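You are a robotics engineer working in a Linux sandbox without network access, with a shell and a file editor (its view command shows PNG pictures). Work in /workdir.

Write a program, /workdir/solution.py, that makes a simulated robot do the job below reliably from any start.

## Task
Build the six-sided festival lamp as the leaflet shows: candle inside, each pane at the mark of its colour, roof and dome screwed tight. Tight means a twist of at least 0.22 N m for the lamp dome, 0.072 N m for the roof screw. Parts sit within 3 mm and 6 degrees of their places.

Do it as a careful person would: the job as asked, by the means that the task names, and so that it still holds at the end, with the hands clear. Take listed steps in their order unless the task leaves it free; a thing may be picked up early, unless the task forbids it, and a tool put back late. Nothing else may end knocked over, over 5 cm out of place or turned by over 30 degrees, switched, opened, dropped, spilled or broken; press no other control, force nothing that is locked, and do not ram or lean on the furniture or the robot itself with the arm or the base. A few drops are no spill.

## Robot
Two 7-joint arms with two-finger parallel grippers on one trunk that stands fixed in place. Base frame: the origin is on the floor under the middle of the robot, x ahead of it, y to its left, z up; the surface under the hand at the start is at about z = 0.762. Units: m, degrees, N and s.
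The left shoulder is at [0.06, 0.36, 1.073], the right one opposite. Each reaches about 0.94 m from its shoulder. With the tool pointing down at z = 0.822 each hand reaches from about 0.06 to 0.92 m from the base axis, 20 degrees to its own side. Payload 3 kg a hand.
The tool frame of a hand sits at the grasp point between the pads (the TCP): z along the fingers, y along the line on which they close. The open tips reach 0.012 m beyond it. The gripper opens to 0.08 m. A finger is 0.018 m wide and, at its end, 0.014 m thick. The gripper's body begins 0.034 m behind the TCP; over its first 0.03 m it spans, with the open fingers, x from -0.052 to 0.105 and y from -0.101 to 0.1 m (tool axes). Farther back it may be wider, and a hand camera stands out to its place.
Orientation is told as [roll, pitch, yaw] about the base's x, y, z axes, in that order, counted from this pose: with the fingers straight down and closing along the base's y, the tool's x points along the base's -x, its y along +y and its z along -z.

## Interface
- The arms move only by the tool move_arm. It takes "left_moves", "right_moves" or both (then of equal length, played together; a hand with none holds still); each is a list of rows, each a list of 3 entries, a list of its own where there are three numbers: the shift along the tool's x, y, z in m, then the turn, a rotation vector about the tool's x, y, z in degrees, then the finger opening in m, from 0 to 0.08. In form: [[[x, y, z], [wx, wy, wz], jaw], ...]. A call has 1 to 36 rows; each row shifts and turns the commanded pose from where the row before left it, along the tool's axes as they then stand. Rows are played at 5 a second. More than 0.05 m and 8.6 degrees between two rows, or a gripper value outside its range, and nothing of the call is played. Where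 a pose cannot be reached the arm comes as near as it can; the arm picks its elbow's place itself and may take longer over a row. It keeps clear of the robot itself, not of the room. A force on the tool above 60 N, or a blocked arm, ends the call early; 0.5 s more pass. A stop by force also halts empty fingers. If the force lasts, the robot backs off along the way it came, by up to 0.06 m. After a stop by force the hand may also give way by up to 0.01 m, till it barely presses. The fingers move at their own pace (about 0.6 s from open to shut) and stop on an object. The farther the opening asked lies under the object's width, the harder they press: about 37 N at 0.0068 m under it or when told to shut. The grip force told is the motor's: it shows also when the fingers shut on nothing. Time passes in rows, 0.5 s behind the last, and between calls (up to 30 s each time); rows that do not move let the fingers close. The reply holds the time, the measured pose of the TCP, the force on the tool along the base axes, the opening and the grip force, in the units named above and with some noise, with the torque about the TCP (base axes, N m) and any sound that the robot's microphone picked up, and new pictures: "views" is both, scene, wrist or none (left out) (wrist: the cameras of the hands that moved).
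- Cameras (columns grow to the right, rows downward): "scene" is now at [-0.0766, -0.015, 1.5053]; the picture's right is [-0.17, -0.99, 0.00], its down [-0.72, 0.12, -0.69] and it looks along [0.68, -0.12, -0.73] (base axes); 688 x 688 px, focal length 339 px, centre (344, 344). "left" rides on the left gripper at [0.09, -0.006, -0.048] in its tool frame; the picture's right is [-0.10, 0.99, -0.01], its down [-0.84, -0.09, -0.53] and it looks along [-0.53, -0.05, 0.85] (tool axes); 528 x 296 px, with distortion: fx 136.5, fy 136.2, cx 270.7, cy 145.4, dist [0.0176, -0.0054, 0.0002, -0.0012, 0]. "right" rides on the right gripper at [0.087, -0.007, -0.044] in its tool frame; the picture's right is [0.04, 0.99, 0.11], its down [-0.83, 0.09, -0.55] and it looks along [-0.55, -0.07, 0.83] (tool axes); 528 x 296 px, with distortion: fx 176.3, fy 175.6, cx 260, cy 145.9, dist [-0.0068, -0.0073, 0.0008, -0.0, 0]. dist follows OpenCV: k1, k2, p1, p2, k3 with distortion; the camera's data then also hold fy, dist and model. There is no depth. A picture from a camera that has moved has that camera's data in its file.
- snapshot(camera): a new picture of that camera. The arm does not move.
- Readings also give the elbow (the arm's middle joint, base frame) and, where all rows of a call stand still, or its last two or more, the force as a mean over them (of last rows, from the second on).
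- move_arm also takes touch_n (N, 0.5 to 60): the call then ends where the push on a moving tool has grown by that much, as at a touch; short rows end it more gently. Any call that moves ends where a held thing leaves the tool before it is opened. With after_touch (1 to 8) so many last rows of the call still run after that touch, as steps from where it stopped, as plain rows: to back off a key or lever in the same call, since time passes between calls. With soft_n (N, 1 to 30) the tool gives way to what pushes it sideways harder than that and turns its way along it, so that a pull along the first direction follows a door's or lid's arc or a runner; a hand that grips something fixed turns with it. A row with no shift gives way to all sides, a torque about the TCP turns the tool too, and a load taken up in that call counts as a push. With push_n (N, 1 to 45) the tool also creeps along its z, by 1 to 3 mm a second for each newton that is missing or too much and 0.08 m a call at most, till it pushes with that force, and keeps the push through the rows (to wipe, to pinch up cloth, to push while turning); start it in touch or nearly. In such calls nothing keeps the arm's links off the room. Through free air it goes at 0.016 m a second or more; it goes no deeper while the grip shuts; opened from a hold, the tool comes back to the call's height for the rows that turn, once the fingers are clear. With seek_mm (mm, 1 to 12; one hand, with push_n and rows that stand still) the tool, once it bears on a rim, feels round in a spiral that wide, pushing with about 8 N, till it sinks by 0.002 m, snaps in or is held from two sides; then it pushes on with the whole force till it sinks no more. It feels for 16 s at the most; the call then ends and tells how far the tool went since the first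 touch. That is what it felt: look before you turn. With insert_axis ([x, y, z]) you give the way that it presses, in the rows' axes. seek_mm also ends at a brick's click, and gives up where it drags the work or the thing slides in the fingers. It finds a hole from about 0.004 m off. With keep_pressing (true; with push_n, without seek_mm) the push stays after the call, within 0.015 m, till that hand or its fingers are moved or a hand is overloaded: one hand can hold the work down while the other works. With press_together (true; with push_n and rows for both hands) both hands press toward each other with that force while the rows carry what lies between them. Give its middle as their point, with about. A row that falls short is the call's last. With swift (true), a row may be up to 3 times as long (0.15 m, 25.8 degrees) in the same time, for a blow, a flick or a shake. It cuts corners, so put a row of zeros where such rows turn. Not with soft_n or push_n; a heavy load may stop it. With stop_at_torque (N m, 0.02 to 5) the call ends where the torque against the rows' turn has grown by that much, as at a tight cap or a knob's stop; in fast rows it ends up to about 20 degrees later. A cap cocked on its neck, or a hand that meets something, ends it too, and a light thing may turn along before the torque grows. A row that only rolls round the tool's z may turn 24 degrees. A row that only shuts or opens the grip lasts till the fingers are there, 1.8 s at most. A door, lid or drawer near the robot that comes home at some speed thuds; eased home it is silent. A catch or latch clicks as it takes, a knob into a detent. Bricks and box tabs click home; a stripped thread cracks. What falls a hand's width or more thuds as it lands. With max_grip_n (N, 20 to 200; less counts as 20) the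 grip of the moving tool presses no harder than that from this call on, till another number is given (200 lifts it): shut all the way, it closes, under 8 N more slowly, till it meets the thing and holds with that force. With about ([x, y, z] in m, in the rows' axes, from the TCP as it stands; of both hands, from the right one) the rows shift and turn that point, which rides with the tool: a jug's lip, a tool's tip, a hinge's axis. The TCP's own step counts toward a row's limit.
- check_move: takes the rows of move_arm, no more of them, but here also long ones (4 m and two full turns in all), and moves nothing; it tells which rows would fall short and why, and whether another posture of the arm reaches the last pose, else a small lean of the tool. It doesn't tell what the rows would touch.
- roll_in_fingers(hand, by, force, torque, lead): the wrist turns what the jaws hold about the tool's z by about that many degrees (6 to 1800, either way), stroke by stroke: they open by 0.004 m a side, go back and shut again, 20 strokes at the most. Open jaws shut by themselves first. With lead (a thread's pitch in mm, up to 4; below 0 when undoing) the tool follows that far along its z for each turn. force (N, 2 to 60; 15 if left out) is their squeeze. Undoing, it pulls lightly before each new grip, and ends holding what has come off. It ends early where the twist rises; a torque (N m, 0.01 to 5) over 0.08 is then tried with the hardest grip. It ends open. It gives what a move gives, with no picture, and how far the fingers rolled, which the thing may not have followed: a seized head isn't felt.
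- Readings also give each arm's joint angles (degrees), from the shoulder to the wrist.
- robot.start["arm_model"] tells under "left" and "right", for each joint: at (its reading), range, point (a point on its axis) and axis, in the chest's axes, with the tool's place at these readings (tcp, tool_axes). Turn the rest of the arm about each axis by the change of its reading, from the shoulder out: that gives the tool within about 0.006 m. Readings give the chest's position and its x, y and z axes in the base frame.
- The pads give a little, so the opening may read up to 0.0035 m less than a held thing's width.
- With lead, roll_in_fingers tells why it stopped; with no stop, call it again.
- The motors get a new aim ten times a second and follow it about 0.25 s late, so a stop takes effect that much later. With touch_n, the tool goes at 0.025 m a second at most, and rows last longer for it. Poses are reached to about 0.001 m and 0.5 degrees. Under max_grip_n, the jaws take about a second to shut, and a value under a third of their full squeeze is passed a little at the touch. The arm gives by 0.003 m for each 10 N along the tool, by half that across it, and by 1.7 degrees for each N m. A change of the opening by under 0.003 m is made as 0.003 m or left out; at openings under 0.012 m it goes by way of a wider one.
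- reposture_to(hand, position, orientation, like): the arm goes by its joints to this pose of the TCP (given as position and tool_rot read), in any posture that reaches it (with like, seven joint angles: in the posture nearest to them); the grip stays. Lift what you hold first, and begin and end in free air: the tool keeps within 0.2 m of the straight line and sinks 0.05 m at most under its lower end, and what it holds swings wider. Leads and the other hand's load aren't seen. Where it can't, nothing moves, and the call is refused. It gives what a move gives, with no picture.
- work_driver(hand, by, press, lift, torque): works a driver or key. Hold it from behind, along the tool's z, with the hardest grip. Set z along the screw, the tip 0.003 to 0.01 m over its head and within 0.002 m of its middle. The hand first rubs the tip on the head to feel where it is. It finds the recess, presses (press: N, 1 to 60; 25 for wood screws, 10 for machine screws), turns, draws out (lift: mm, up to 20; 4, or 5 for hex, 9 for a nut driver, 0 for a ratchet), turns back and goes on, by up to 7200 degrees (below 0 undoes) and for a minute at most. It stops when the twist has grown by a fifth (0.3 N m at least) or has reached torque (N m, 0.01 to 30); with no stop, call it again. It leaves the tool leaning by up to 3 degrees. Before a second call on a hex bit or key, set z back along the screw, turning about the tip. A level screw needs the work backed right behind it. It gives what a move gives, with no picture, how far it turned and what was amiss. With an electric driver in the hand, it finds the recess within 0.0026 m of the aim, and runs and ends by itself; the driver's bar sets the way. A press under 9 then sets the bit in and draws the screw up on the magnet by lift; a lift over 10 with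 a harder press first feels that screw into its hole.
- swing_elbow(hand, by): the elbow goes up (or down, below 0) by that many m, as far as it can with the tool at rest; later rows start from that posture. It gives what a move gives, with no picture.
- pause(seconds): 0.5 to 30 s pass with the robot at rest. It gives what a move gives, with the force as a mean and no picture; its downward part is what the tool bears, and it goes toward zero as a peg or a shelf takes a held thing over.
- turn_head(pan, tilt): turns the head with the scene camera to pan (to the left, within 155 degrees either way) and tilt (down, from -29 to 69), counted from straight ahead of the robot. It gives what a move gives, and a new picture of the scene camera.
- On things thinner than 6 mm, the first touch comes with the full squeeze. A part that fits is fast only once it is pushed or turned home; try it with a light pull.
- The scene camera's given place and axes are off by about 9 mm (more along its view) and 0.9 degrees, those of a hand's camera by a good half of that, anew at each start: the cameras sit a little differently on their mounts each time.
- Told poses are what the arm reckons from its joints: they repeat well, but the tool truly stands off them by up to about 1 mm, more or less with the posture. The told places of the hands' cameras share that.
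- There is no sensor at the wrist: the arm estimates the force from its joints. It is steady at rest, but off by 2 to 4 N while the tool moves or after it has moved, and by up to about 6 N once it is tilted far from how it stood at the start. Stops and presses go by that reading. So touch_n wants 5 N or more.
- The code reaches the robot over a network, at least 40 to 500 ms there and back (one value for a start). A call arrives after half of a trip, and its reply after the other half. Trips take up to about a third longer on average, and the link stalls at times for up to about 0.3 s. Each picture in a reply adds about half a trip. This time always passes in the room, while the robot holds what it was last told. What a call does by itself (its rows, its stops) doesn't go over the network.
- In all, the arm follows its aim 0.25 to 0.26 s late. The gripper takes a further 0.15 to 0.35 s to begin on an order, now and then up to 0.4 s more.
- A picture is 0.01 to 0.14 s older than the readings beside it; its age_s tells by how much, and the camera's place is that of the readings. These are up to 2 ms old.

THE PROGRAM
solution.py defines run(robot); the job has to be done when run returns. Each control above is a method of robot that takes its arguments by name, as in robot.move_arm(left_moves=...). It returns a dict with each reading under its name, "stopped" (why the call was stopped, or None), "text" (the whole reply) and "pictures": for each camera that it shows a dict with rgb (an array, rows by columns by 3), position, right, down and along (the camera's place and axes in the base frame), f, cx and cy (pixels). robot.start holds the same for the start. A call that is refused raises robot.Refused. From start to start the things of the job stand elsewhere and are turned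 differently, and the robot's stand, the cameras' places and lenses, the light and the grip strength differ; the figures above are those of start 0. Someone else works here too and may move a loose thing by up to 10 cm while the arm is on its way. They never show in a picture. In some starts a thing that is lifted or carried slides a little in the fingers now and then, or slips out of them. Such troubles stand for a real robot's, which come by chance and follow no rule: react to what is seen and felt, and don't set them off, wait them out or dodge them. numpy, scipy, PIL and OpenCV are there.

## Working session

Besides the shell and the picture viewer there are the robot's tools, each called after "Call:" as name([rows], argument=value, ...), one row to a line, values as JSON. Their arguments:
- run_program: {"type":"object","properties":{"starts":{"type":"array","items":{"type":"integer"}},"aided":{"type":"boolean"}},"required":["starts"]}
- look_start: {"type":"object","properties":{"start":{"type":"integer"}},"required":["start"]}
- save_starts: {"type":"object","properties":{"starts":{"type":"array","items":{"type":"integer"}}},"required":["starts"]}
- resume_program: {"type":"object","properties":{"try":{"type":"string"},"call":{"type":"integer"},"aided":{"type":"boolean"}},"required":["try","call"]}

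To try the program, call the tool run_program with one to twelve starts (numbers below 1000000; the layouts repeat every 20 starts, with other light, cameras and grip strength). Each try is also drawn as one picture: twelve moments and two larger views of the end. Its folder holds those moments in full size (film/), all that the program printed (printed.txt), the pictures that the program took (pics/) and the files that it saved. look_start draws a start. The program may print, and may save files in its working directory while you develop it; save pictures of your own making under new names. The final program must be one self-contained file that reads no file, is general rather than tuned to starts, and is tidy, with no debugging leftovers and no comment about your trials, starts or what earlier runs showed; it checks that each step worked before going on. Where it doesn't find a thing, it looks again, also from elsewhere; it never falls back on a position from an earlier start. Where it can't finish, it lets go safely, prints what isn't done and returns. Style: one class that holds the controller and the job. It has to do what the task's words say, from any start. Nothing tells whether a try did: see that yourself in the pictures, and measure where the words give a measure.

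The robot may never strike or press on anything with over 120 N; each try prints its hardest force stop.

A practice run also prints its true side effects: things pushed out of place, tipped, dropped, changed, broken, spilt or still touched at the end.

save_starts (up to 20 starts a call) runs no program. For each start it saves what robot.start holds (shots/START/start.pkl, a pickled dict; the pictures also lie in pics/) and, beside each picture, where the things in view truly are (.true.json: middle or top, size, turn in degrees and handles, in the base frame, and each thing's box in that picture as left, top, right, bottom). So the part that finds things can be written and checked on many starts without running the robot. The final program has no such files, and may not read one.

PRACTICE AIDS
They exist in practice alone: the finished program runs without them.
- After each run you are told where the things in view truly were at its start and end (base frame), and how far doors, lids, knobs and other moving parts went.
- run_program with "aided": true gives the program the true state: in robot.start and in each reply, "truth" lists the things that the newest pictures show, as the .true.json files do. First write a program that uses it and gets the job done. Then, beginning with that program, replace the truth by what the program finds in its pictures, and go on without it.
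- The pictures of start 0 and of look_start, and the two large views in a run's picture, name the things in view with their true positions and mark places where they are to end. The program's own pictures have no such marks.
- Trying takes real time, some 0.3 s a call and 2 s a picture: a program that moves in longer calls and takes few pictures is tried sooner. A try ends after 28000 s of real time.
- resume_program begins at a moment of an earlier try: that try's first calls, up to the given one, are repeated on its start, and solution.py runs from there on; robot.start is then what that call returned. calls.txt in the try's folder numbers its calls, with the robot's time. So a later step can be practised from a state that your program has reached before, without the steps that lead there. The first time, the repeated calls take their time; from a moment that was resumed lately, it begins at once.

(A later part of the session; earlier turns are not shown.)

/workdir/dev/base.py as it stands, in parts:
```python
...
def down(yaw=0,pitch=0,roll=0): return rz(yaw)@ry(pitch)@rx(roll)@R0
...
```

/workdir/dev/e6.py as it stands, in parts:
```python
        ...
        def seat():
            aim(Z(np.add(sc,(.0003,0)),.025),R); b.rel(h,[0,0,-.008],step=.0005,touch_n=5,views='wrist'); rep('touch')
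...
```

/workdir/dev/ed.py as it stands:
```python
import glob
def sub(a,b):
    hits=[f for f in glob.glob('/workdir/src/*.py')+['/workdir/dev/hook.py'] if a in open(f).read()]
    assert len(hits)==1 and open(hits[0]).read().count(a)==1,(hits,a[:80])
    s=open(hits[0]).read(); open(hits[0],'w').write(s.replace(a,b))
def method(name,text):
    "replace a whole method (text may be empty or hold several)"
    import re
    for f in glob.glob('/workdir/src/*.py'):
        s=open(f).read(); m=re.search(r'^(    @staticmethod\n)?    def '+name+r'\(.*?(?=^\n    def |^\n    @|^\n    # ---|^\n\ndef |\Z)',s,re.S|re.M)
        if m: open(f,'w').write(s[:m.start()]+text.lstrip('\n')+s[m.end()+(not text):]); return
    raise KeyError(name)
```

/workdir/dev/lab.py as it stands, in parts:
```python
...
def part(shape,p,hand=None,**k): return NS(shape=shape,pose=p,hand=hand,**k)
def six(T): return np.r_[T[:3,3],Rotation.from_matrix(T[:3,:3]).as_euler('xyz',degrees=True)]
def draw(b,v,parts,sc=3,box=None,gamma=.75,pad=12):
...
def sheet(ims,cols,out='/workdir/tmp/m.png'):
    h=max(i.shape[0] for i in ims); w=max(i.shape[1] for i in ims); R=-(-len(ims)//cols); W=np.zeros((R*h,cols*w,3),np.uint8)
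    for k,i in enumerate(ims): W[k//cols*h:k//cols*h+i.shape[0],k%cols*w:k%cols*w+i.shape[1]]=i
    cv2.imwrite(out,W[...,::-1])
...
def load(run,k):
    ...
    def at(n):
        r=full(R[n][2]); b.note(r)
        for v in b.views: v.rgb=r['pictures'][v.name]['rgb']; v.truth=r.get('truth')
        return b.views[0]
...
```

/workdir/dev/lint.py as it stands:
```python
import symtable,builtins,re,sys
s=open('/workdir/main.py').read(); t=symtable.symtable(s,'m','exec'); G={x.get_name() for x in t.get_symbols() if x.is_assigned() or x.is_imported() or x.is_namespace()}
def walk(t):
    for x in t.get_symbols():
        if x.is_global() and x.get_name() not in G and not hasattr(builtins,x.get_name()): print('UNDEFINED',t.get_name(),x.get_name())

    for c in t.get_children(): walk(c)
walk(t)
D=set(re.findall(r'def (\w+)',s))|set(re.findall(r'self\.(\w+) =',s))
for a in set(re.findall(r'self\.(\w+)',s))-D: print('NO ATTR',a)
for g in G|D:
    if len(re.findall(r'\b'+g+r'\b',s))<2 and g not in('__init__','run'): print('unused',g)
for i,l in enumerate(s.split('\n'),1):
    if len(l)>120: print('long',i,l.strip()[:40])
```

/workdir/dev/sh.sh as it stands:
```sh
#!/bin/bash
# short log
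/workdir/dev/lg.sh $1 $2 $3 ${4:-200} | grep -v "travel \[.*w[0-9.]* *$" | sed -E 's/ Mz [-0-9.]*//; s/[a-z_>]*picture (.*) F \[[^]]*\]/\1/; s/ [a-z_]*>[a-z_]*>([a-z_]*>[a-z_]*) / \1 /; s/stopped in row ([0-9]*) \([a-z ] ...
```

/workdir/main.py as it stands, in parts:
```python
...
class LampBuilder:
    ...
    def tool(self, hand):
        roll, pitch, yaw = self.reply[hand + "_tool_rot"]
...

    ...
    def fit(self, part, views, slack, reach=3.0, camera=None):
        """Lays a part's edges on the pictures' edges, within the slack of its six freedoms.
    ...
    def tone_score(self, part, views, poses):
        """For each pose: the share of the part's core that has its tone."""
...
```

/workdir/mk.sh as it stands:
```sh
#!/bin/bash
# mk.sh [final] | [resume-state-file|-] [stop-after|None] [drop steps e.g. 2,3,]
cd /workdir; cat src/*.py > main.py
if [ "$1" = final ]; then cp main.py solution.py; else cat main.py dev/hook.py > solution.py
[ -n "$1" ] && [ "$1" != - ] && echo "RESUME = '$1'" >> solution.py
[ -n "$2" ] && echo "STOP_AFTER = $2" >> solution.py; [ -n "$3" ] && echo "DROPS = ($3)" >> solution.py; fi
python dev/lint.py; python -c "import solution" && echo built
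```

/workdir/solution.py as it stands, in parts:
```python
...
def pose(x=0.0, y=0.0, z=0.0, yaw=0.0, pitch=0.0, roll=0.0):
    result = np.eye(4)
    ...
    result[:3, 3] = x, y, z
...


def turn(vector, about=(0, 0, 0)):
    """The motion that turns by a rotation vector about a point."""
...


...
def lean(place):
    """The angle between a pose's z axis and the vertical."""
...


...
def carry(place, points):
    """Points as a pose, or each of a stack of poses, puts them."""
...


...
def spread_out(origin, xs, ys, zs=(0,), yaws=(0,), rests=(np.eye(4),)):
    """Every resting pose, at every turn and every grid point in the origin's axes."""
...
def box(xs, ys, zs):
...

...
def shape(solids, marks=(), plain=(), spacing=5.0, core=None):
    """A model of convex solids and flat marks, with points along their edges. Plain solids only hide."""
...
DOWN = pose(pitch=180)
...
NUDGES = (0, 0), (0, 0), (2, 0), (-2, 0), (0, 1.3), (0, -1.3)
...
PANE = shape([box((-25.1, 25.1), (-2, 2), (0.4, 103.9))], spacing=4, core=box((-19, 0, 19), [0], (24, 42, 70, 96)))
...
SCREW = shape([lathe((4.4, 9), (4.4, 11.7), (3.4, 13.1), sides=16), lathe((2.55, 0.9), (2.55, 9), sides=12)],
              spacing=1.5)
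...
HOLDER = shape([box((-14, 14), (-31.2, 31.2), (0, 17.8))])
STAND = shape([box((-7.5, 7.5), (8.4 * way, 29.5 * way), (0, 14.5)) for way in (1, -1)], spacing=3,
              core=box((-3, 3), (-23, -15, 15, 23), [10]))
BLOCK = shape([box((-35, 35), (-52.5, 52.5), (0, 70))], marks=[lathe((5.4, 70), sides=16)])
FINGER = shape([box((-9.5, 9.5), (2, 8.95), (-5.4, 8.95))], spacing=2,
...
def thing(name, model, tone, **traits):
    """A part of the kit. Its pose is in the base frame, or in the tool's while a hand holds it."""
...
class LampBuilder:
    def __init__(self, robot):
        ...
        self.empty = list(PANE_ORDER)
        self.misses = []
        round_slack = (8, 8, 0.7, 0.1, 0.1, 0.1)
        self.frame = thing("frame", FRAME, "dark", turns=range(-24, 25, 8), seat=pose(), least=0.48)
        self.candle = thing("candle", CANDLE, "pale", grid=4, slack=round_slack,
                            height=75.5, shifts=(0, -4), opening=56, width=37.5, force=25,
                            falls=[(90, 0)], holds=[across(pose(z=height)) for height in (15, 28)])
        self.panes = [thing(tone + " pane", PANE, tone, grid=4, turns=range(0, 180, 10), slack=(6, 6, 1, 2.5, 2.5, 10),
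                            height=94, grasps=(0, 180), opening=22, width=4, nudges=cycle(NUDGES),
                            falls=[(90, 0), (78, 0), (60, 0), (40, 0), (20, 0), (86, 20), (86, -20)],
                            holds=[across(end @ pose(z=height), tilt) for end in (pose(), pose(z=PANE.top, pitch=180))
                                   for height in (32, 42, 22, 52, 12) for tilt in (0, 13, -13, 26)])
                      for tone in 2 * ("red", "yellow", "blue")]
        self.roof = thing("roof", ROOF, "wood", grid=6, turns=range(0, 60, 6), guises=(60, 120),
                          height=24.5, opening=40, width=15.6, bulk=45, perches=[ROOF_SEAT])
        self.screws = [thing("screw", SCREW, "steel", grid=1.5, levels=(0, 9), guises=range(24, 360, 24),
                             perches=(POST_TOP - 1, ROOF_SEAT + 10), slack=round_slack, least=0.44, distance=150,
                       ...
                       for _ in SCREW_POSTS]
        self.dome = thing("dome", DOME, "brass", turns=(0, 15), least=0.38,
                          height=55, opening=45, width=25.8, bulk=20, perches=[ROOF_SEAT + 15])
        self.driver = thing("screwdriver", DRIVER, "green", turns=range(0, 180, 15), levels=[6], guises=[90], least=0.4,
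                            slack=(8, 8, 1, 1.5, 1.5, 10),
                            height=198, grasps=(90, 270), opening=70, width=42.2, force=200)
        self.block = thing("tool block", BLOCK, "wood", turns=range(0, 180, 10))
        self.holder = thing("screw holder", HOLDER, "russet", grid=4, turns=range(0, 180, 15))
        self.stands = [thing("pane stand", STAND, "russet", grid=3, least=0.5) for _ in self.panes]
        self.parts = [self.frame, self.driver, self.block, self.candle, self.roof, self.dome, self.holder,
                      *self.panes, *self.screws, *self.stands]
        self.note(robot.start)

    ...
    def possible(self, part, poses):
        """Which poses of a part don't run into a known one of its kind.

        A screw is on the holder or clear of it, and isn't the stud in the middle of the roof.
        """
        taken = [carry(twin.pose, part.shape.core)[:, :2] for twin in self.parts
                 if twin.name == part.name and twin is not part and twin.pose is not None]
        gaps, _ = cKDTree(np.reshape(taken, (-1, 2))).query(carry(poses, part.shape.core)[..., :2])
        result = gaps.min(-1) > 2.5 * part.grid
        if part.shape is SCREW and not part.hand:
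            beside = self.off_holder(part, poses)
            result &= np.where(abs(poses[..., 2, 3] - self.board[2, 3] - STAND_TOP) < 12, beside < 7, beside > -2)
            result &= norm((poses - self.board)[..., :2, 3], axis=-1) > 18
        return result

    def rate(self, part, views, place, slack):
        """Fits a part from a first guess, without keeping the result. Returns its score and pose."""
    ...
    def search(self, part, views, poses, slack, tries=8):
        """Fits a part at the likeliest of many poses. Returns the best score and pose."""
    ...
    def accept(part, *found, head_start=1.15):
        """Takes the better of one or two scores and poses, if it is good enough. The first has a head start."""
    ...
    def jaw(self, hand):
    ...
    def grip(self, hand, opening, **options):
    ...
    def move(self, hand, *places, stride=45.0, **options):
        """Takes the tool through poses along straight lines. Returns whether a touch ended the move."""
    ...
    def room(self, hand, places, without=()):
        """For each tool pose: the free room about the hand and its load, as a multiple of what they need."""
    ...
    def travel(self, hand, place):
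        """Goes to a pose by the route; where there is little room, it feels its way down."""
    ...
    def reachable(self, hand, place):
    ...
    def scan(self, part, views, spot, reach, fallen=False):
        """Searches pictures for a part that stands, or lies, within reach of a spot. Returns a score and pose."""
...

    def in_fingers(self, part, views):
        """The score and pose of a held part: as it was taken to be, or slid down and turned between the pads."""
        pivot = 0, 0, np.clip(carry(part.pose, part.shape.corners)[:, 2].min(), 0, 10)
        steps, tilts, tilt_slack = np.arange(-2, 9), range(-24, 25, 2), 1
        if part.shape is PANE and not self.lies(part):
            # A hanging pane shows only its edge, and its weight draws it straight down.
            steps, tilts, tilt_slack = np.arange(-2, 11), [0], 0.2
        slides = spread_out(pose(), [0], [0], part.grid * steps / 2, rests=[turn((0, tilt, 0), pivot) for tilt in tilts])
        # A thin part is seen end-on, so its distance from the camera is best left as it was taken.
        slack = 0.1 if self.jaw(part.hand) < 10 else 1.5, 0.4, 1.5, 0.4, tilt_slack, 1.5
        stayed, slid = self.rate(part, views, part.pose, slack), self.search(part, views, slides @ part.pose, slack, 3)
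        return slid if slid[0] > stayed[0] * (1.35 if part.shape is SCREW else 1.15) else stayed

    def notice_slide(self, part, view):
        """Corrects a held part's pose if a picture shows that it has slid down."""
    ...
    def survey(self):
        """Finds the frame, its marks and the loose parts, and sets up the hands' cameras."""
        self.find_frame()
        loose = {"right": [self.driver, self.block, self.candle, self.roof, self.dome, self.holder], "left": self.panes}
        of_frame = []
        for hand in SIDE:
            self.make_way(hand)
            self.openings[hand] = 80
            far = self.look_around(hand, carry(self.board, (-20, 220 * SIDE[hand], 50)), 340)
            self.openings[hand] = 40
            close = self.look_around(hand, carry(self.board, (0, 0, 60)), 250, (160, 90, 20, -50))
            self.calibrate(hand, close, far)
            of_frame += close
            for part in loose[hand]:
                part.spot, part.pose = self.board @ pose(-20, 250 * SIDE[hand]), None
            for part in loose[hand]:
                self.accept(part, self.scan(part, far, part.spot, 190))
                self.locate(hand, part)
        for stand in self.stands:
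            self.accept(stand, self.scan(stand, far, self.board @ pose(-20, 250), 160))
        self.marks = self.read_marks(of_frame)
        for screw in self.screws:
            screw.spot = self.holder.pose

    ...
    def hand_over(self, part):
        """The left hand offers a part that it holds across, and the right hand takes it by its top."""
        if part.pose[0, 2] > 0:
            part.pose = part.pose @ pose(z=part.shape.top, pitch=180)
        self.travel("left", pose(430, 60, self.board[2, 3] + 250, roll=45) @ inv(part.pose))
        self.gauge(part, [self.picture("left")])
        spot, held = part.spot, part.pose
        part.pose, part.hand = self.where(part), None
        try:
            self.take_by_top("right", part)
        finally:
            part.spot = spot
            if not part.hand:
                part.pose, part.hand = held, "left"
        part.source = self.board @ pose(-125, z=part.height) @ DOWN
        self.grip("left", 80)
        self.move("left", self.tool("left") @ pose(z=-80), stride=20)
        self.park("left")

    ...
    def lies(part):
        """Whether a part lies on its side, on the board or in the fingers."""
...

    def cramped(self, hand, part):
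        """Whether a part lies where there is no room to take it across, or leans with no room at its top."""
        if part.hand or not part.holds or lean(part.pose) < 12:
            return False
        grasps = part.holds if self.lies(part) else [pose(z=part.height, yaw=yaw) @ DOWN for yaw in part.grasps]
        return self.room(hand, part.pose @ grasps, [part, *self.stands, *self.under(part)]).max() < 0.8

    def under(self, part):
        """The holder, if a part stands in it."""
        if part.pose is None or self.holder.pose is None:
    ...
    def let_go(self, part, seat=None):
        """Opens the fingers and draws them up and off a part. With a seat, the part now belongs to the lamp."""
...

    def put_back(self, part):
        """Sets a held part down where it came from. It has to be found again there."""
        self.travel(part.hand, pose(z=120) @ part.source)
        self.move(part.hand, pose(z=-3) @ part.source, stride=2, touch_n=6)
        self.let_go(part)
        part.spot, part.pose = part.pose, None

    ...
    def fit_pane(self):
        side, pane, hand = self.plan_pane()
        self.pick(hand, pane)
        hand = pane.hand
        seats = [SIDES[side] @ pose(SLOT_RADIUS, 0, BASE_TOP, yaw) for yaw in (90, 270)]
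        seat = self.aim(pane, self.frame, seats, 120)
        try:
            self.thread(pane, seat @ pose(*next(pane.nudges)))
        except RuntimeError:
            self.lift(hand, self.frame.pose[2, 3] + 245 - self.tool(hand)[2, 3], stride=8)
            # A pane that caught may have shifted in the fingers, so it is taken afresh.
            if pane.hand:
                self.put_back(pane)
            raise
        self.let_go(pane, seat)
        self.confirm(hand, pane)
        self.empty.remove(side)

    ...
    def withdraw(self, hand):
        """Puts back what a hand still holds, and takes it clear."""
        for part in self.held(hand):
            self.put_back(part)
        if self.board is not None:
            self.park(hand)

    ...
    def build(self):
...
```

```bash
cd /workdir/dev && cat > e.py <<'E'
from ed import *
method('in_fingers','''    def in_fingers(self, part, views):
        """The score and pose of a held part: as it was taken to be, or slid down and turned between the pads."""
        # A thin part is seen end-on, so its distance from the camera is best left as it was taken.
        slack = [0.1 if self.jaw(part.hand) < 10 else 1.5, 0.4, 1.5, 0.4, 1, 1.5]
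        stayed = self.rate(part, views, part.pose, slack)
        steps, tilts = np.arange(-1, 4.5, 0.5), range(-24, 25, 2)
        # A hanging pane shows only its edge, and its weight draws it straight down.
        if part.shape is PANE and not self.lies(part):
            steps, tilts, slack[4] = np.arange(-1, 5.5, 0.5), [0], 0.2
        pivot = 0, 0, np.clip(carry(part.pose, part.shape.corners)[:, 2].min(), 0, 10)
        slides = spread_out(pose(), [0], [0], part.grid * steps, rests=[turn((0, tilt, 0), pivot) for tilt in tilts])
        slid = self.search(part, views, slides @ part.pose, slack, 3)
        return slid if slid[0] > stayed[0] * (1.35 if part.shape is SCREW else 1.15) else stayed
''')
sub('''        try:
            self.thread(pane, seat @ pose(*next(pane.nudges)))
''','''        catches, nudge = next(pane.nudges)
        try:
            self.thread(pane, seat @ pose(*nudge))
''')
sub('''            # A pane that caught may have shifted in the fingers, so it is taken afresh.
            if pane.hand:
                self.put_back(pane)
''','''            # A pane that catches again may have shifted in the fingers: it is stood aside, to be taken afresh.
            if pane.hand and catches % 2:
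                self.set_down(pane, self.board @ pose(-125, z=pane.height) @ DOWN)
''')
sub('nudges=cycle(NUDGES)','nudges=enumerate(cycle(NUDGES))')
method('put_back','''    def set_down(self, part, place):
        """Sets a held part down at a tool pose, and lets it settle between loose fingers before they open."""
        hand = part.hand
        self.travel(hand, pose(z=120) @ place)
        self.move(hand, pose(z=-3) @ place, stride=2, touch_n=6)
        self.grip(hand, self.jaw(hand) + 4)
        self.let_go(part)
''')
sub('''            self.put_back(part)
''','''            self.set_down(part, part.source)
''')
sub('''        part.source = self.board @ pose(-125, z=part.height) @ DOWN
''','')
method('cramped','''    def cramped(self, hand, part):
        """Whether a hand can't get at a part that lies, to take it across, or at the top of one that leans."""
        if part.hand or not part.holds or lean(part.pose) < 12:
            return False
        grasps = part.holds if self.lies(part) else [pose(z=part.height, yaw=yaw) @ DOWN for yaw in part.grasps]
        places = part.pose @ grasps
        roomy = places[self.room(hand, places, [part, *self.under(part)]) > 0.8]
        return not any(self.reachable(hand, place) for place in roomy)
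''')
sub('''        taken = [carry(twin.pose, part.shape.core)[:, :2] for twin in self.parts
                 if twin.name == part.name and twin is not part and twin.pose is not None]
        gaps, _ = cKDTree(np.reshape(taken, (-1, 2))).query(carry(poses, part.shape.core)[..., :2])
''','''        flatten = 1, 1, 0.1
        taken = [carry(twin.pose, part.shape.core) for twin in self.parts
                 if twin.name == part.name and twin is not part and twin.pose is not None]
        gaps, _ = cKDTree(np.reshape(taken, (-1, 3)) * flatten).query(carry(poses, part.shape.core) * flatten)
''')
sub('''STAND = shape([box((-7.5, 7.5), (8.4 * way, 29.5 * way), (0, 14.5)) for way in (1, -1)], spacing=3,
              core=box((-3, 3), (-23, -15, 15, 23), [10]))
''','''FEET = box((-90, 0, 90), (-79, -41, 41, 79), [10])
RACK = shape([foot + box((-7.5, 7.5), (-10.5, 10.5), (-10, 4.5)) for foot in FEET], spacing=3, core=FEET)
''')
sub('''        self.stands = [thing("pane stand", STAND, "russet", grid=3, least=0.5) for _ in self.panes]
''','''        self.rack = thing("pane rack", RACK, "russet", grid=3, turns=range(-8, 9, 2), least=0.35)
''')
sub('*self.panes, *self.screws, *self.stands]','*self.panes, *self.screws, self.rack]')
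sub('''            of_frame += close
''','''            of_frame += close
            of_board += far
''')
sub('''        of_frame = []
''','''        of_frame, of_board = [], []
''')
sub('''        for stand in self.stands:
            self.accept(stand, self.scan(stand, far, self.board @ pose(-20, 250), 160))
''','''        self.accept(self.rack, self.scan(self.rack, of_board, self.board @ pose(-20, 230), 36))
''')
E
python e.py; cd ..; grep -n "stands\b" src/*.py | cut -c1-140; cat > dev/x13.py <<'E'
def experiment(b,spy):
    t=b.thread; done=[]
    def thread(pane,seat):
        bad=done.count(spy.k)<2; done.append(spy.k)
        t(pane,seat@pose(*({2:(0,4.5),5:(0,-4.5),7:(0,4.5)}.get(spy.k,(0,0)) if bad else (0,0))))
    b.thread=thread; b.build()
E
./mk.sh - 9 3, && cat dev/x13.py >> solution.py
```

```text
src/20_models.py:66:# In the axes of the frame on its board: the board, the height of the small stands on it, and the leaflet's easel.
src/50_move.py:94:        """The way to a pose: up, across above all that stands in between, and down. A wide swing is made upright."""
src/60_look.py:36:        """Searches pictures for a part that stands, or lies, within reach of a spot. Returns a score and pose."""
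src/70_handle.py:133:        """The holder, if a part stands in it."""
src/70_handle.py:177:        """Makes sure that a part that was let go stands in its seat. One that clings to a pad is held again."""
built
```

Call:
run_program(starts=[306,140,93,61,157,185])

```text
start 306: the program ran to its end; ended at 860 s after 446 calls; force stops 0; side effects: none; picture: runs/075_start306/film.png
truly, at the start (base frame, m): blue mosaic pane middle [0.692, 0.124, 0.802], turned 74.0 degrees; red mosaic pane middle [0.622, 0.13, 0.802], turned 172.0 degrees; yellow mosaic pane middle [0.527, 0.014, 0.802], turned -10.0 degrees; blue mosaic pane middle [0.607, 0.013, 0.802], turned -12.0 degrees; red mosaic pane middle [0.686, 0.004, 0.802], turned 170.0 degrees; yellow mosaic pane middle [0.543, 0.136, 0.802], turned 12.0 degrees; battery candle middle [0.54, -0.289, 0.798], turned -174.0 degrees; lamp roof middle [0.516, -0.487, 0.769], turned 172.0 degrees; lamp dome middle [0.714, -0.321, 0.785], turned -99.0 degrees; electric cross screwdriver middle [0.679, -0.455, 0.909], turned -94.0 degrees; way bar (green end pushed in: it drives in; red: o middle [0.675, -0.456, 0.858], slid to 0.005 (shut -0.005, open 0.005); tool block middle [0.681, -0.458, 0.785], turned -93.0 degrees; lamp frame middle [0.63, -0.153, 0.811], turned -92.0 degrees; lamp board middle [0.61, -0.16, 0.754], turned -93.0 degrees; festival lamp leaflet middle [0.901, -0.236, 0.873], turned -90.0 degrees
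truly, at the end (base frame, m): blue mosaic pane middle [0.573, -0.151, 0.818], turned 88.0 degrees; red mosaic pane middle [0.66, -0.104, 0.818], turned -33.0 degrees; yellow mosaic pane middle [0.603, -0.102, 0.818], turned -152.0 degrees; blue mosaic pane middle [0.688, -0.155, 0.818], turned 88.0 degrees; red mosaic pane middle [0.6, -0.201, 0.818], turned -33.0 degrees; yellow mosaic pane middle [0.656, -0.204, 0.818], turned 27.0 degrees; battery candle middle [0.629, -0.154, 0.814], turned 156.0 degrees; lamp roof middle [0.517, -0.487, 0.769], turned 172.0 degrees; lamp dome middle [0.714, -0.321, 0.785], turned -99.0 degrees; electric cross screwdriver middle [0.679, -0.455, 0.909], turned -94.0 degrees; tool block middle [0.681, -0.458, 0.785], turned -93.0 degrees
truly, parts that move: way bar (green end pushed in: it drives in; red: o slides from -5 (shut) to 5 (open) mm: 5 at the start, 5 to 5 on the way, 5 at the end; electric cross screwdriver shaft turns from 0 (shut) to 360 (open) degrees: 0.1 at the start, 0.1 to 0.1 on the way, 0.1 at the end
[83] Trouble with pane 1: the blue pane catches 2 mm down its grooves
[105] Trouble with pane 1: the blue pane catches 1 mm down its grooves
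[125] Trouble with pane 1: the blue pane catches 6 mm down its grooves
[158] Trouble with pane 2: the blue pane slipped out of the fingers
[243] Trouble with pane 4: the yellow pane catches 6 mm down its grooves
[266] Trouble with pane 4: the yellow pane catches 1 mm down its grooves
[341] Trouble with pane 6: the fingers missed the blue pane
[353] Trouble with pane 6: the fingers missed the blue pane
[394] Trouble with pane 6: the blue pane catches 5 mm down its grooves
[411] Trouble with pane 6: the blue pane catches 5 mm down its grooves
[446] The lamp is built.
[446] sim 860s real 1324s

start 140: the program ran to its end; ended at 860 s after 434 calls; force stops 0; side effects: none; picture: runs/075_start140/film.png
truly, at the start (base frame, m): blue mosaic pane middle [0.657, 0.068, 0.824], turned -79.0 degrees; red mosaic pane middle [0.497, 0.047, 0.824], turned 12.0 degrees; yellow mosaic pane middle [0.678, 0.166, 0.824], turned 11.0 degrees; blue mosaic pane middle [0.587, 0.046, 0.824], turned 175.0 degrees; red mosaic pane middle [0.588, 0.166, 0.824], turned 153.0 degrees; yellow mosaic pane middle [0.498, 0.167, 0.824], turned -146.0 degrees; battery candle middle [0.552, -0.291, 0.82], turned -55.0 degrees; lamp roof middle [0.513, -0.414, 0.791], turned 21.0 degrees; roof screw middle [0.461, -0.253, 0.788], turned -170.0 degrees; roof screw middle [0.461, -0.283, 0.788], turned -139.0 degrees; lamp dome middle [0.714, -0.333, 0.807], turned -159.0 degrees; electric cross screwdriver middle [0.669, -0.459, 0.931], turned -90.0 degrees; lamp frame middle [0.606, -0.124, 0.833], turned -90.0 degrees; way bar (green end pushed in: it drives in; red: o middle [0.664, -0.459, 0.881], slid to 0.005 (shut -0.005, open 0.005); lamp board middle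 [0.586, -0.124, 0.776], turned -90.0 degrees; electric cross screwdriver shaft middle [0.67, -0.459, 0.827], turned to -0.0 degrees (shut 0.0, open 360.0)
truly, at the end (base frame, m): blue mosaic pane middle [0.549, -0.124, 0.84], turned 89.0 degrees; red mosaic pane middle [0.578, -0.173, 0.84], turned 150.0 degrees; yellow mosaic pane middle [0.578, -0.073, 0.84], turned 29.0 degrees; blue mosaic pane middle [0.664, -0.124, 0.84], turned -90.0 degrees; red mosaic pane middle [0.636, -0.075, 0.84], turned 149.0 degrees; yellow mosaic pane middle [0.634, -0.173, 0.84], turned -151.0 degrees; battery candle middle [0.606, -0.124, 0.836], turned -84.0 degrees; lamp roof middle [0.513, -0.413, 0.791], turned 21.0 degrees; lamp dome middle [0.714, -0.333, 0.807], turned -159.0 degrees; electric cross screwdriver middle [0.669, -0.46, 0.931], turned -90.0 degrees; way bar (green end pushed in: it drives in; red: o middle [0.664, -0.46, 0.881], slid to 0.005 (shut -0.005, open 0.005); electric cross screwdriver shaft middle [0.67, -0.459, 0.827], turned to -0.0 degrees (shut 0.0, open 360.0); tool block middle [0.67, -0.459, 0.807], turned -90.0 degrees
truly, parts that move: way bar (green end pushed in: it drives in; red: o slides from -5 (shut) to 5 (open) mm: 5 at the start, 5 to 5 on the way, 5 at the end; electric cross screwdriver shaft turns from 0 (shut) to 360 (open) degrees: -0 at the start, -0 to -0 on the way, -0 at the end
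[81] Trouble with pane 1: the blue pane catches 2 mm down its grooves
[105] Trouble with pane 1: the blue pane catches 1 mm down its grooves
[153] Trouble with pane 2: the blue pane slipped out of the fingers
[262] Trouble with pane 4: the red pane catches 2 mm down its grooves
[283] Trouble with pane 4: the red pane catches 2 mm down its grooves
[313] Trouble with pane 4: the red pane catches 102 mm down its grooves
[384] Trouble with pane 6: the yellow pane catches 5 mm down its grooves
[400] Trouble with pane 6: the yellow pane catches 0 mm down its grooves
[434] The lamp is built.
[434] sim 860s real 1332s

start 93: the program ran to its end; ended at 823 s after 383 calls; force stops 0; side effects: none; picture: runs/075_start93/film.png
truly, at the start (base frame, m): yellow mosaic pane middle [0.474, 0.273, 0.866], turned 24.0 degrees; blue mosaic pane middle [0.384, 0.136, 0.866], turned 32.0 degrees; red mosaic pane middle [0.382, 0.262, 0.866], turned -161.0 degrees; yellow mosaic pane middle [0.473, 0.145, 0.866], turned -12.0 degrees; blue mosaic pane middle [0.563, 0.154, 0.866], turned -146.0 degrees; red mosaic pane middle [0.569, 0.266, 0.866], turned 169.0 degrees; battery candle middle [0.434, -0.182, 0.862], turned -148.0 degrees; lamp roof middle [0.394, -0.328, 0.832], turned 148.0 degrees; roof screw middle [0.378, -0.166, 0.829], turned -84.0 degrees; roof screw middle [0.381, -0.196, 0.829], turned -84.0 degrees; lamp dome middle [0.628, -0.224, 0.849], turned -99.0 degrees; electric cross screwdriver middle [0.606, -0.35, 0.973], turned -84.0 degrees; way bar (green end pushed in: it drives in; red: o middle [0.602, -0.35, 0.922], slid to 0.005 (shut -0.005, open 0.005); tool block middle [0.607, -0.35, 0.849], turned -84.0 degrees; lamp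 frame middle [0.51, -0.023, 0.875], turned -84.0 degrees; lamp board middle [0.49, -0.024, 0.818], turned -84.0 degrees
truly, at the end (base frame, m): yellow mosaic pane middle [0.561, -0.012, 0.882], turned -83.0 degrees; blue mosaic pane middle [0.482, -0.071, 0.882], turned -24.0 degrees; red mosaic pane middle [0.47, 0.028, 0.882], turned -144.0 degrees; yellow mosaic pane middle [0.455, -0.028, 0.882], turned -83.0 degrees; blue mosaic pane middle [0.527, 0.034, 0.882], turned 156.0 degrees; red mosaic pane middle [0.538, -0.064, 0.882], turned 36.0 degrees; battery candle middle [0.504, -0.018, 0.878], turned -147.0 degrees; lamp roof middle [0.394, -0.328, 0.832], turned 148.0 degrees; roof screw middle [0.378, -0.166, 0.829], turned -84.0 degrees; roof screw middle [0.381, -0.196, 0.829], turned -84.0 degrees; lamp dome middle [0.628, -0.224, 0.849], turned -99.0 degrees; electric cross screwdriver middle [0.606, -0.351, 0.973], turned -84.0 degrees; way bar (green end pushed in: it drives in; red: o middle [0.602, -0.351, 0.922], slid to 0.005 (shut -0.005, open 0.005); electric cross screwdriver shaft middle [0.607, -0.35, 0.869], turned to 0.0 degrees (shut 0.0, open 360.0); tool block middle [0.607, -0.35, 0.849], turned -84.0 degrees
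truly, parts that move: way bar (green end pushed in: it drives in; red: o slides from -5 (shut) to 5 (open) mm: 5 at the start, 5 to 5 on the way, 5 at the end; electric cross screwdriver shaft turns from 0 (shut) to 360 (open) degrees: 0 at the start, 0 to 0 on the way, 0 at the end
[98] Trouble with pane 2: the yellow pane slipped out of the fingers
[181] Trouble with pane 4: the red pane catches 5 mm down its grooves
[207] Trouble with pane 4: the red pane isn't seen in its seat
[250] Trouble with pane 5: the red pane isn't where it was seen
[323] Trouble with pane 6: the yellow pane catches 6 mm down its grooves
[344] Trouble with pane 6: the yellow pane catches 1 mm down its grooves
[383] The lamp is built.
[383] sim 823s real 1212s

start 61: the program ran to its end; ended at 793 s after 395 calls; force stops 0; side effects: none; picture: runs/075_start61/film.png
truly, at the start (base frame, m): blue mosaic pane middle [0.727, 0.238, 0.798], turned 178.0 degrees; yellow mosaic pane middle [0.52, 0.126, 0.798], turned 78.0 degrees; red mosaic pane middle [0.643, 0.123, 0.798], turned -3.0 degrees; blue mosaic pane middle [0.726, 0.118, 0.798], turned 146.0 degrees; yellow mosaic pane middle [0.561, 0.238, 0.798], turned 162.0 degrees; red mosaic pane middle [0.637, 0.239, 0.798], turned -91.0 degrees; battery candle middle [0.589, -0.2, 0.794], turned 171.0 degrees; lamp roof middle [0.56, -0.351, 0.764], turned -39.0 degrees; roof screw middle [0.508, -0.18, 0.761], turned -91.0 degrees; roof screw middle [0.508, -0.21, 0.761], turned -91.0 degrees; lamp dome middle [0.731, -0.244, 0.781], turned -8.0 degrees; electric cross screwdriver middle [0.714, -0.388, 0.905], turned -91.0 degrees; way bar (green end pushed in: it drives in; red: o middle [0.71,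 -0.388, 0.854], slid to 0.005 (shut -0.005, open 0.005); lamp frame middle [0.654, -0.052, 0.807], turned -91.0 degrees; electric cross screwdriver shaft middle [0.716, -0.387, 0.801], turned to 0.0 degrees (shut 0.0, open 360.0); lamp board middle [0.634, -0.051, 0.75], turned -91.0 degrees
truly, at the end (base frame, m): blue mosaic pane middle [0.538, 0.003, 0.748], turned 178.0 degrees; yellow mosaic pane middle [0.626, -0.101, 0.814], turned 149.0 degrees; red mosaic pane middle [0.627, -0.001, 0.814], turned 29.0 degrees; blue mosaic pane middle [0.598, -0.052, 0.814], turned 89.0 degrees; yellow mosaic pane middle [0.683, -0.003, 0.814], turned 150.0 degrees; red mosaic pane middle [0.516, -0.002, 0.752], turned -67.0 degrees; battery candle middle [0.654, -0.052, 0.81], turned 141.0 degrees; lamp roof middle [0.56, -0.351, 0.764], turned -39.0 degrees; lamp dome middle [0.73, -0.244, 0.781], turned -8.0 degrees; electric cross screwdriver middle [0.714, -0.388, 0.905], turned -91.0 degrees; way bar (green end pushed in: it drives in; red: o middle [0.71, -0.388, 0.854], slid to 0.005 (shut -0.005, open 0.005)
truly, parts that move: way bar (green end pushed in: it drives in; red: o slides from -5 (shut) to 5 (open) mm: 5 at the start, 5 to 5 on the way, 5 at the end; electric cross screwdriver shaft turns from 0 (shut) to 360 (open) degrees: 0 at the start, 0 to 0 on the way, -0 at the end
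[84] Trouble with pane 1: the blue pane catches 2 mm down its grooves
[105] Trouble with pane 1: the blue pane catches 2 mm down its grooves
[150] Trouble with pane 2: the blue pane slipped out of the fingers
[245] Trouble with pane 4: the red pane catches 2 mm down its grooves
[267] Trouble with pane 4: the red pane catches 2 mm down its grooves
[304] Trouble with pane 5: the red pane isn't where it was seen
[329] Trouble with pane 5: the blue pane isn't where it was seen
[336] Trouble with pane 5: the blue pane isn't where it was seen
[343] Trouble with pane 5: the blue pane isn't where it was seen
[350] Trouble with pane 5: the blue pane isn't where it was seen
[357] Trouble with pane 5: the blue pane isn't where it was seen
[364] Trouble with pane 5: the blue pane isn't where it was seen
[371] Trouble with pane 5: the blue pane isn't where it was seen
[378] Trouble with pane 5: the blue pane isn't where it was seen
[385] Trouble with pane 5: the blue pane isn't where it was seen
[395] Not done: pane 5, pane 6, checking the frame
[395] sim 793s real 1197s

start 157: the program ran to its end; ended at 484 s after 243 calls; force stops 0; side effects: none; picture: runs/075_start157/film.png
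truly, at the start (base frame, m): yellow mosaic pane middle [0.494, 0.114, 0.797], turned -90.0 degrees; red mosaic pane middle [0.563, 0.225, 0.797], turned 105.0 degrees; blue mosaic pane middle [0.505, 0.235, 0.797], turned -171.0 degrees; yellow mosaic pane middle [0.658, 0.23, 0.797], turned -168.0 degrees; red mosaic pane middle [0.677, 0.107, 0.8], turned -90.0 degrees; blue mosaic pane middle [0.584, 0.114, 0.797], turned -90.0 degrees; battery candle middle [0.547, -0.223, 0.793], turned -54.0 degrees; lamp roof middle [0.49, -0.361, 0.763], turned -62.0 degrees; roof screw middle [0.438, -0.185, 0.751], turned 124.0 degrees; roof screw middle [0.434, -0.211, 0.751], turned 119.0 degrees; lamp dome middle [0.699, -0.254, 0.78], turned -68.0 degrees; electric cross screwdriver middle [0.617, -0.376, 0.904], turned -125.0 degrees; way bar (green end pushed in: it drives in; red: o middle [0.614, -0.373, 0.853], slid to 0.005 (shut -0.005, open 0.005); electric cross screwdriver shaft middle [0.619, -0.377, 0.8], turned to -0.0 degrees (shut 0.0, open 360.0); tool block middle [0.62, -0.376, 0.78], turned -99.0 degrees; lamp frame middle [0.597, -0.054, 0.806], turned -94.0 degrees
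truly, at the end (base frame, m): yellow mosaic pane middle [0.531, 0.113, 0.763], turned -90.0 degrees; red mosaic pane middle [0.563, 0.225, 0.797], turned 105.0 degrees; blue mosaic pane middle [0.505, 0.235, 0.797], turned -171.0 degrees; yellow mosaic pane middle [0.539, -0.046, 0.813], turned 85.0 degrees; red mosaic pane middle [0.677, 0.114, 0.797], turned -90.0 degrees; blue mosaic pane middle [0.588, 0.114, 0.797], turned -90.0 degrees; battery candle middle [0.596, -0.052, 0.809], turned -85.0 degrees; lamp roof middle [0.49, -0.361, 0.763], turned -62.0 degrees; lamp dome middle [0.699, -0.254, 0.78], turned -68.0 degrees; electric cross screwdriver middle [0.617, -0.376, 0.904], turned -125.0 degrees
truly, parts that move: way bar (green end pushed in: it drives in; red: o slides from -5 (shut) to 5 (open) mm: 5 at the start, 5 to 5 on the way, 5 at the end; electric cross screwdriver shaft turns from 0 (shut) to 360 (open) degrees: -0 at the start, -0 to -0 on the way, -0 at the end
[83] Trouble with pane 1: the yellow pane catches 5 mm down its grooves
[100] Trouble with pane 1: the yellow pane catches 5 mm down its grooves
[144] Trouble with pane 2: the yellow pane slipped out of the fingers
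[177] Trouble with pane 2: the yellow pane isn't where it was seen
[184] Trouble with pane 2: the yellow pane isn't where it was seen
[191] Trouble with pane 2: the yellow pane isn't where it was seen
[198] Trouble with pane 2: the yellow pane isn't where it was seen
[205] Trouble with pane 2: the yellow pane isn't where it was seen
[212] Trouble with pane 2: the yellow pane isn't where it was seen
[219] Trouble with pane 2: the yellow pane isn't where it was seen
[226] Trouble with pane 2: the yellow pane isn't where it was seen
[233] Trouble with pane 2: the yellow pane isn't where it was seen
[243] Not done: pane 2, pane 3, pane 4, pane 5, pane 6, checking the frame
[243] sim 484s real 653s

start 185: the program ran to its end; ended at 924 s after 447 calls; force stops 0; side effects: none; picture: runs/075_start185/film.png
truly, at the start (base frame, m): yellow mosaic pane middle [0.52, 0.244, 0.841], turned 152.0 degrees; red mosaic pane middle [0.375, 0.226, 0.841], turned -177.0 degrees; blue mosaic pane middle [0.349, 0.116, 0.841], turned 108.0 degrees; yellow mosaic pane middle [0.434, 0.216, 0.841], turned 39.0 degrees; red mosaic pane middle [0.432, 0.108, 0.841], turned -1.0 degrees; blue mosaic pane middle [0.531, 0.126, 0.841], turned 96.0 degrees; battery candle middle [0.465, -0.174, 0.837], turned -39.0 degrees; lamp roof middle [0.424, -0.358, 0.807], turned 75.0 degrees; roof screw middle [0.354, -0.198, 0.804], turned 113.0 degrees; roof screw middle [0.356, -0.228, 0.804], turned -86.0 degrees; lamp dome middle [0.569, -0.227, 0.824], turned -16.0 degrees; electric cross screwdriver middle [0.576, -0.39, 0.948], turned -86.0 degrees; way bar (green end pushed in: it drives in; red: o middle [0.571, -0.39, 0.897], slid to 0.005 (shut -0.005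, open 0.005); tool block middle [0.577, -0.389, 0.824], turned -86.0 degrees; lamp frame middle [0.489, -0.059, 0.85], turned -86.0 degrees; festival lamp leaflet middle [0.791, -0.016, 0.918], turned -91.0 degrees
truly, at the end (base frame, m): yellow mosaic pane middle [0.431, -0.062, 0.857], turned -86.0 degrees; red mosaic pane middle [0.376, 0.255, 0.829], turned -176.0 degrees; blue mosaic pane middle [0.519, -0.106, 0.857], turned -147.0 degrees; yellow mosaic pane middle [0.363, 0.183, 0.802], turned 94.0 degrees; red mosaic pane middle [0.462, -0.11, 0.857], turned -28.0 degrees; blue mosaic pane middle [0.457, -0.01, 0.857], turned 33.0 degrees; battery candle middle [0.488, -0.058, 0.853], turned -40.0 degrees; lamp roof middle [0.424, -0.357, 0.807], turned 75.0 degrees; lamp dome middle [0.569, -0.227, 0.824], turned -16.0 degrees; electric cross screwdriver middle [0.576, -0.39, 0.948], turned -86.0 degrees; way bar (green end pushed in: it drives in; red: o middle [0.571, -0.39, 0.897], slid to 0.005 (shut -0.005, open 0.005); tool block middle [0.577, -0.389, 0.824], turned -86.0 degrees
truly, parts that move: way bar (green end pushed in: it drives in; red: o slides from -5 (shut) to 5 (open) mm: 5 at the start, 5 to 5 on the way, 5 at the end; electric cross screwdriver shaft turns from 0 (shut) to 360 (open) degrees: 0 at the start, 0 to 0 on the way, -0 at the end
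[91] Trouble with pane 1: the yellow pane catches 1 mm down its grooves
[115] Trouble with pane 1: the yellow pane catches 2 mm down its grooves
[163] Trouble with pane 2: the yellow pane slipped out of the fingers
[174] Trouble with pane 2: the red pane isn't where it was seen
[266] Trouble with pane 4: the blue pane catches 6 mm down its grooves
[284] Trouble with pane 4: the blue pane catches 5 mm down its grooves
[328] Trouble with pane 5: the fingers missed the yellow pane
[342] Trouble with pane 5: the fingers missed the yellow pane
[353] Trouble with pane 5: the fingers missed the yellow pane
[365] Trouble with pane 5: the fingers missed the yellow pane
[380] Trouble with pane 5: the fingers missed the yellow pane
[395] Trouble with pane 5: the fingers missed the yellow pane
[408] Trouble with pane 5: the fingers missed the yellow pane
[422] Trouble with pane 5: the fingers missed the yellow pane
[434] Trouble with pane 5: the fingers missed the yellow pane
[446] Trouble with pane 5: the fingers missed the yellow pane
[447] Not done: pane 5, pane 6, checking the frame
[447] sim 924s real 1199s
```

```bash
cd /workdir; grep -h "pane rack" runs/075*/log.txt; dev/sh.sh 075_start157 160 192 190 | grep -v "settle\|thread" | cut -c1-135 | sed -E 's/ F \[[^]]*\]//'; echo; dev/sh.sh 075_start61 262 337 190 | grep -v "settle\|thread\|PIC" | cut -c1-135 | sed -E 's/ F \[[^]]*\]//'; cd dev; python - <<'E'
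from lab import *
ims=[]
for run,ns in (('075_start157',(175,177)),('075_start61',(327,329))):
    b=load(run,3); ims+=[b.at(n).rgb for n in ns]
sheet(ims,2)
E
```

```text
    search pane rack  True [0.68] [587.6, 106.3, 772.9, 0.0, 0.0, -0.2] 
    search pane rack  True [0.63] [584.1, 172.2, 746.4, -0.0, -0.0, 0.1] 
    search pane rack  True [0.64] [454.1, 169.4, 789.3, -0.0, 0.0, 3.9] 
    search pane rack  True [0.62] [619.8, 71.0, 750.7, 0.0, -0.0, -2.7] 
    search pane rack  True [0.7] [636.8, 178.0, 746.4, 0.0, -0.0, -0.7] 
    search pane rack  True [0.62] [467.0, 205.4, 813.4, 0.0, 0.0, 5.6] 
160 t321 l [495.4,133.0,846.3] [8.9,-10.6,-41.1] w60.5 PIC 
163 t326 l [499.3,113.6,822.1] [0.0,-13.6,-0.7] w60.5 PIC 
    search yellow pane  True [0.54,0.31] [481.4,114.1,756.8,63.4,0.3,89.4] 
168 t335 l take_fallen>take [507.9,113.9,778.7] [-0.5,-13.5,-0.1] w60.5  
169 t337 l take>grip [507.9,113.9,778.8] [-0.5,-13.5,-0.1] w49.7  
170 t339 l lift>lift [507.5,114.1,853.8] [-0.5,-13.4,-0.1] w49.7  
172 t344 l [429.1,41.5,1024.4] [0.4,-32.2,-90.5] w49.7 PIC 
    search yellow pane HELD False [0.41] [31.2,0.0,15.2,-103.0,0.0,90.0] 
175 t352 r [427.9,-55.7,1082.2] [36.9,-27.1,30.8] w21.1 PIC 
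177 t355 r [428.6,-29.9,1085.6] [45.0,-0.5,-0.3] w21.1 PIC 
    search yellow pane  True [0.51,-0.7] [432.0,63.1,994.6,46.1,0.4,-1.2] 
!!! Trouble with pane 2: the yellow pane isn't where it was seen
179 t359 l [429.4,41.2,1024.1] [-0.2,-32.1,-89.7] w49.7 PIC 
    search yellow pane HELD True [0.45] [31.4,0.3,15.1,-102.6,0.0,90.2] 
182 t363 r [429.7,-56.1,1081.3] [37.7,-27.1,30.2] w21.1 PIC 
184 t367 r [429.1,-30.9,1084.5] [45.0,0.1,0.2] w21.1 PIC 
    search yellow pane  False [0.41,-0.69] [429.6,59.7,994.6,45.3,0.0,0.0] 
!!! Trouble with pane 2: the yellow pane isn't where it was seen
186 t371 l [430.3,41.9,1024.8] [-0.2,-32.1,-89.7] w49.7 PIC 
    search yellow pane HELD False [0.41] [31.4,0.3,15.1,-102.6,0.0,90.2] 
189 t375 r [430.2,-55.3,1081.6] [37.7,-27.3,30.4] w21.1 PIC 
191 t378 r [430.8,-30.8,1085.0] [45.3,0.0,0.3] w21.1 PIC 
    search yellow pane  False [0.39,-0.73] [430.5,60.4,995.3,45.3,0.0,0.0] 
!!! Trouble with pane 2: the yellow pane isn't where it was seen

263 t517 l experiment>fit_pane>set_down [528.8,-50.3,888.1] [-0.2,-0.2,-0.5] w4.0  
264 t523 l experiment>fit_pane>set_down [529.3,-51.5,846.5] [-0.2,-0.2,-0.5] w4.0  r24 TOUCH
265 t524 l set_down>grip [529.2,-51.1,846.5] [-0.2,-0.2,-0.5] w8.0  
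266 t526 l let_go>grip [529.2,-51.1,846.5] [-0.2,-0.2,0.0] w22.0  
267 t527 l lift>lift [528.5,-51.1,886.9] [-0.2,-0.2,0.0] w22.0  
!!! Trouble with pane 4: the red pane catches 2 mm down its grooves
    search red pane  True [0.91,0.8] [642.8,123.5,745.6,-0.1,-0.2,-3.2] 
274 t540 l take_by_top>take [642.5,123.4,839.2] [0.1,0.2,177.1] w22.0  
275 t542 l take>grip [642.4,123.5,839.2] [0.1,0.2,177.1] w4.0  
276 t544 l lift>lift [642.1,124.0,914.3] [0.1,0.2,177.1] w4.0  
    search red pane HELD True [0.77] [-0.3,0.0,93.5,-179.9,-0.2,0.1] 
    search frame  True [0.93,0.81] [654.1,-51.8,745.9,-0.0,-0.0,-0.7] 
288 t563 l lift>lift [615.4,-7.5,955.4] [0.1,7.8,-150.4] w4.0  
293 t574 l let_go>grip [625.9,-1.8,855.3] [0.1,0.4,-150.4] w22.0  
294 t575 l lift>lift [625.8,-1.5,894.9] [0.0,0.4,-150.4] w22.0  
=== 6 pane 5 (call 296)
298 t585 l make_way>park [593.2,669.2,1162.9] [0.0,-0.2,-20.0] w22.0  left hand out of reach,approached as far as the 
299 t587 l make_way>park [594.7,667.8,1164.3] [0.0,-0.2,-20.1] w22.0  
    search red pane  False [0.22,0.26] [525.0,-51.4,751.7,0.2,-2.5,179.5] 
!!! Trouble with pane 5: the red pane isn't where it was seen
    search red pane  True [0.33,0.87] [493.9,-74.8,751.3,82.6,4.3,124.3] 
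    search blue pane  True [0.94,0.81] [536.2,-49.7,748.3,90.4,-0.0,178.3] 
319 t640 l take_fallen>take [539.0,34.4,759.8] [-0.2,-13.1,-91.6] w60.0  r22 TOUCH
320 t641 l lift>lift [539.0,34.4,759.8] [-0.2,-13.2,-91.6] w60.0  
321 t643 l take>grip [538.9,34.4,759.8] [-0.2,-13.1,-91.6] w49.2  
322 t645 l lift>lift [538.5,35.3,835.0] [-0.2,-13.1,-91.6] w49.2  
    search blue pane HELD True [0.68] [18.9,-0.1,9.5,-53.0,-0.0,89.9] 
    search blue pane  False [0.19,-0.95] [429.7,56.6,996.1,68.8,0.0,0.0] 
!!! Trouble with pane 5: the blue pane isn't where it was seen
    search blue pane HELD True [0.68] [18.2,-0.1,10.1,-53.1,-0.0,89.9] 
    search blue pane  False [0.27,-0.74] [429.9,59.4,997.4,45.1,0.2,-0.2] 
!!! Trouble with pane 5: the blue pane isn't where it was seen
```

View /workdir/tmp/m.png

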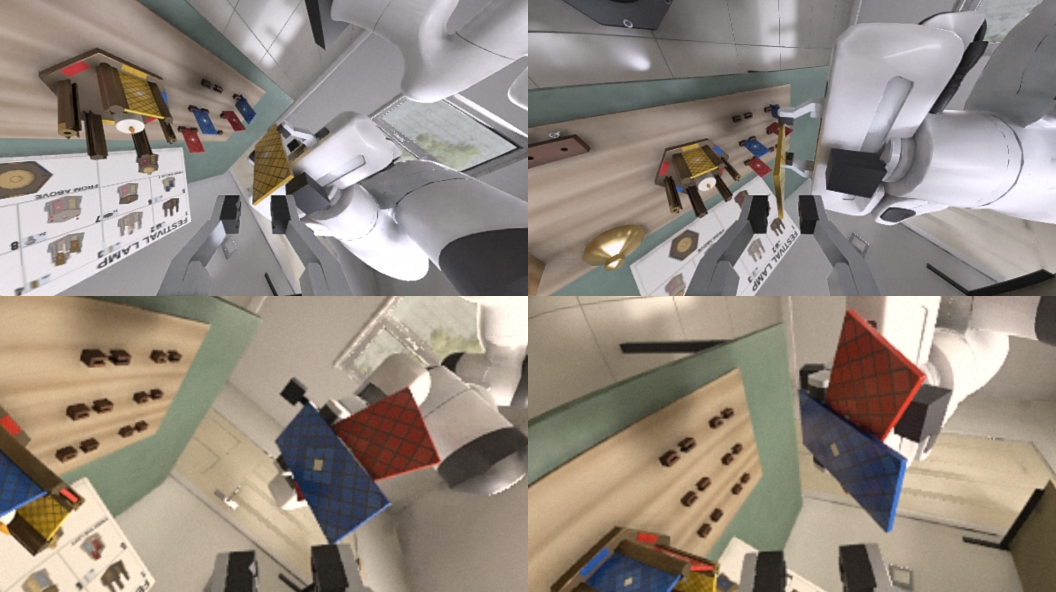

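```bash
cd /workdir/dev; python - <<'E'
from lab import *
b=load('075_start157',3); y=[p for p in b.panes if p.tone=='yellow' and p.seat is None][0]
ims=[]
V=[b.at(160),b.at(163)]; y.pose=pose(481.4,114.1,756.8,89.4,0.3,63.4)
ims+=[draw(b,v,[y],sc=330,pad=15) for v in V]; print(b.fit(y,V,y.fallen_slack),b.tone_score(y,V,y.pose[None]),six(y.pose))
v=b.at(172); y.hand='left'; y.pose=pose(31.2,0,15.2,90,0,-103); ims.append(draw(b,v,[y],sc=330,pad=15))
V=[b.at(175),b.at(177)]; y.hand=None; y.pose=pose(430,60,995,0,0,45.3); ims+=[draw(b,v,[y],sc=330,pad=15) for v in V]
print(b.fit(y,V,y.fallen_slack),b.tone_score(y,V,y.pose[None]),six(y.pose))
P=pose(430,60,995,0,0,45.3)
t=time.time(); s,Q=b.search(y,V,spread_out(P,[0],np.arange(-12,13,3),np.arange(-16,17,4),rests=[turn((a,0,0),(0,0,30)) for a in range(-30,31,3)]),y.fallen_slack); print(s,six(Q),time.time()-t)
y.pose=Q; ims.append(draw(b,V[0],[y],sc=330,pad=15)); print(six(inv(b.tool('left'))@Q))
sheet(ims,3)
E
```

```text
0.46634615384615385 [0.69] [481.34 114.11 756.8   63.41   0.26  89.41]
0.4723618090452261 [0.54] [431.92  62.73 994.74  45.88   0.21  -0.54]
0.6808510638297872 [ 431.3    51.16 1003.28   46.14   -2.42    0.44] 0.5573861598968506
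[  19.51    1.73   12.45 -101.64    2.15   90.49]
```

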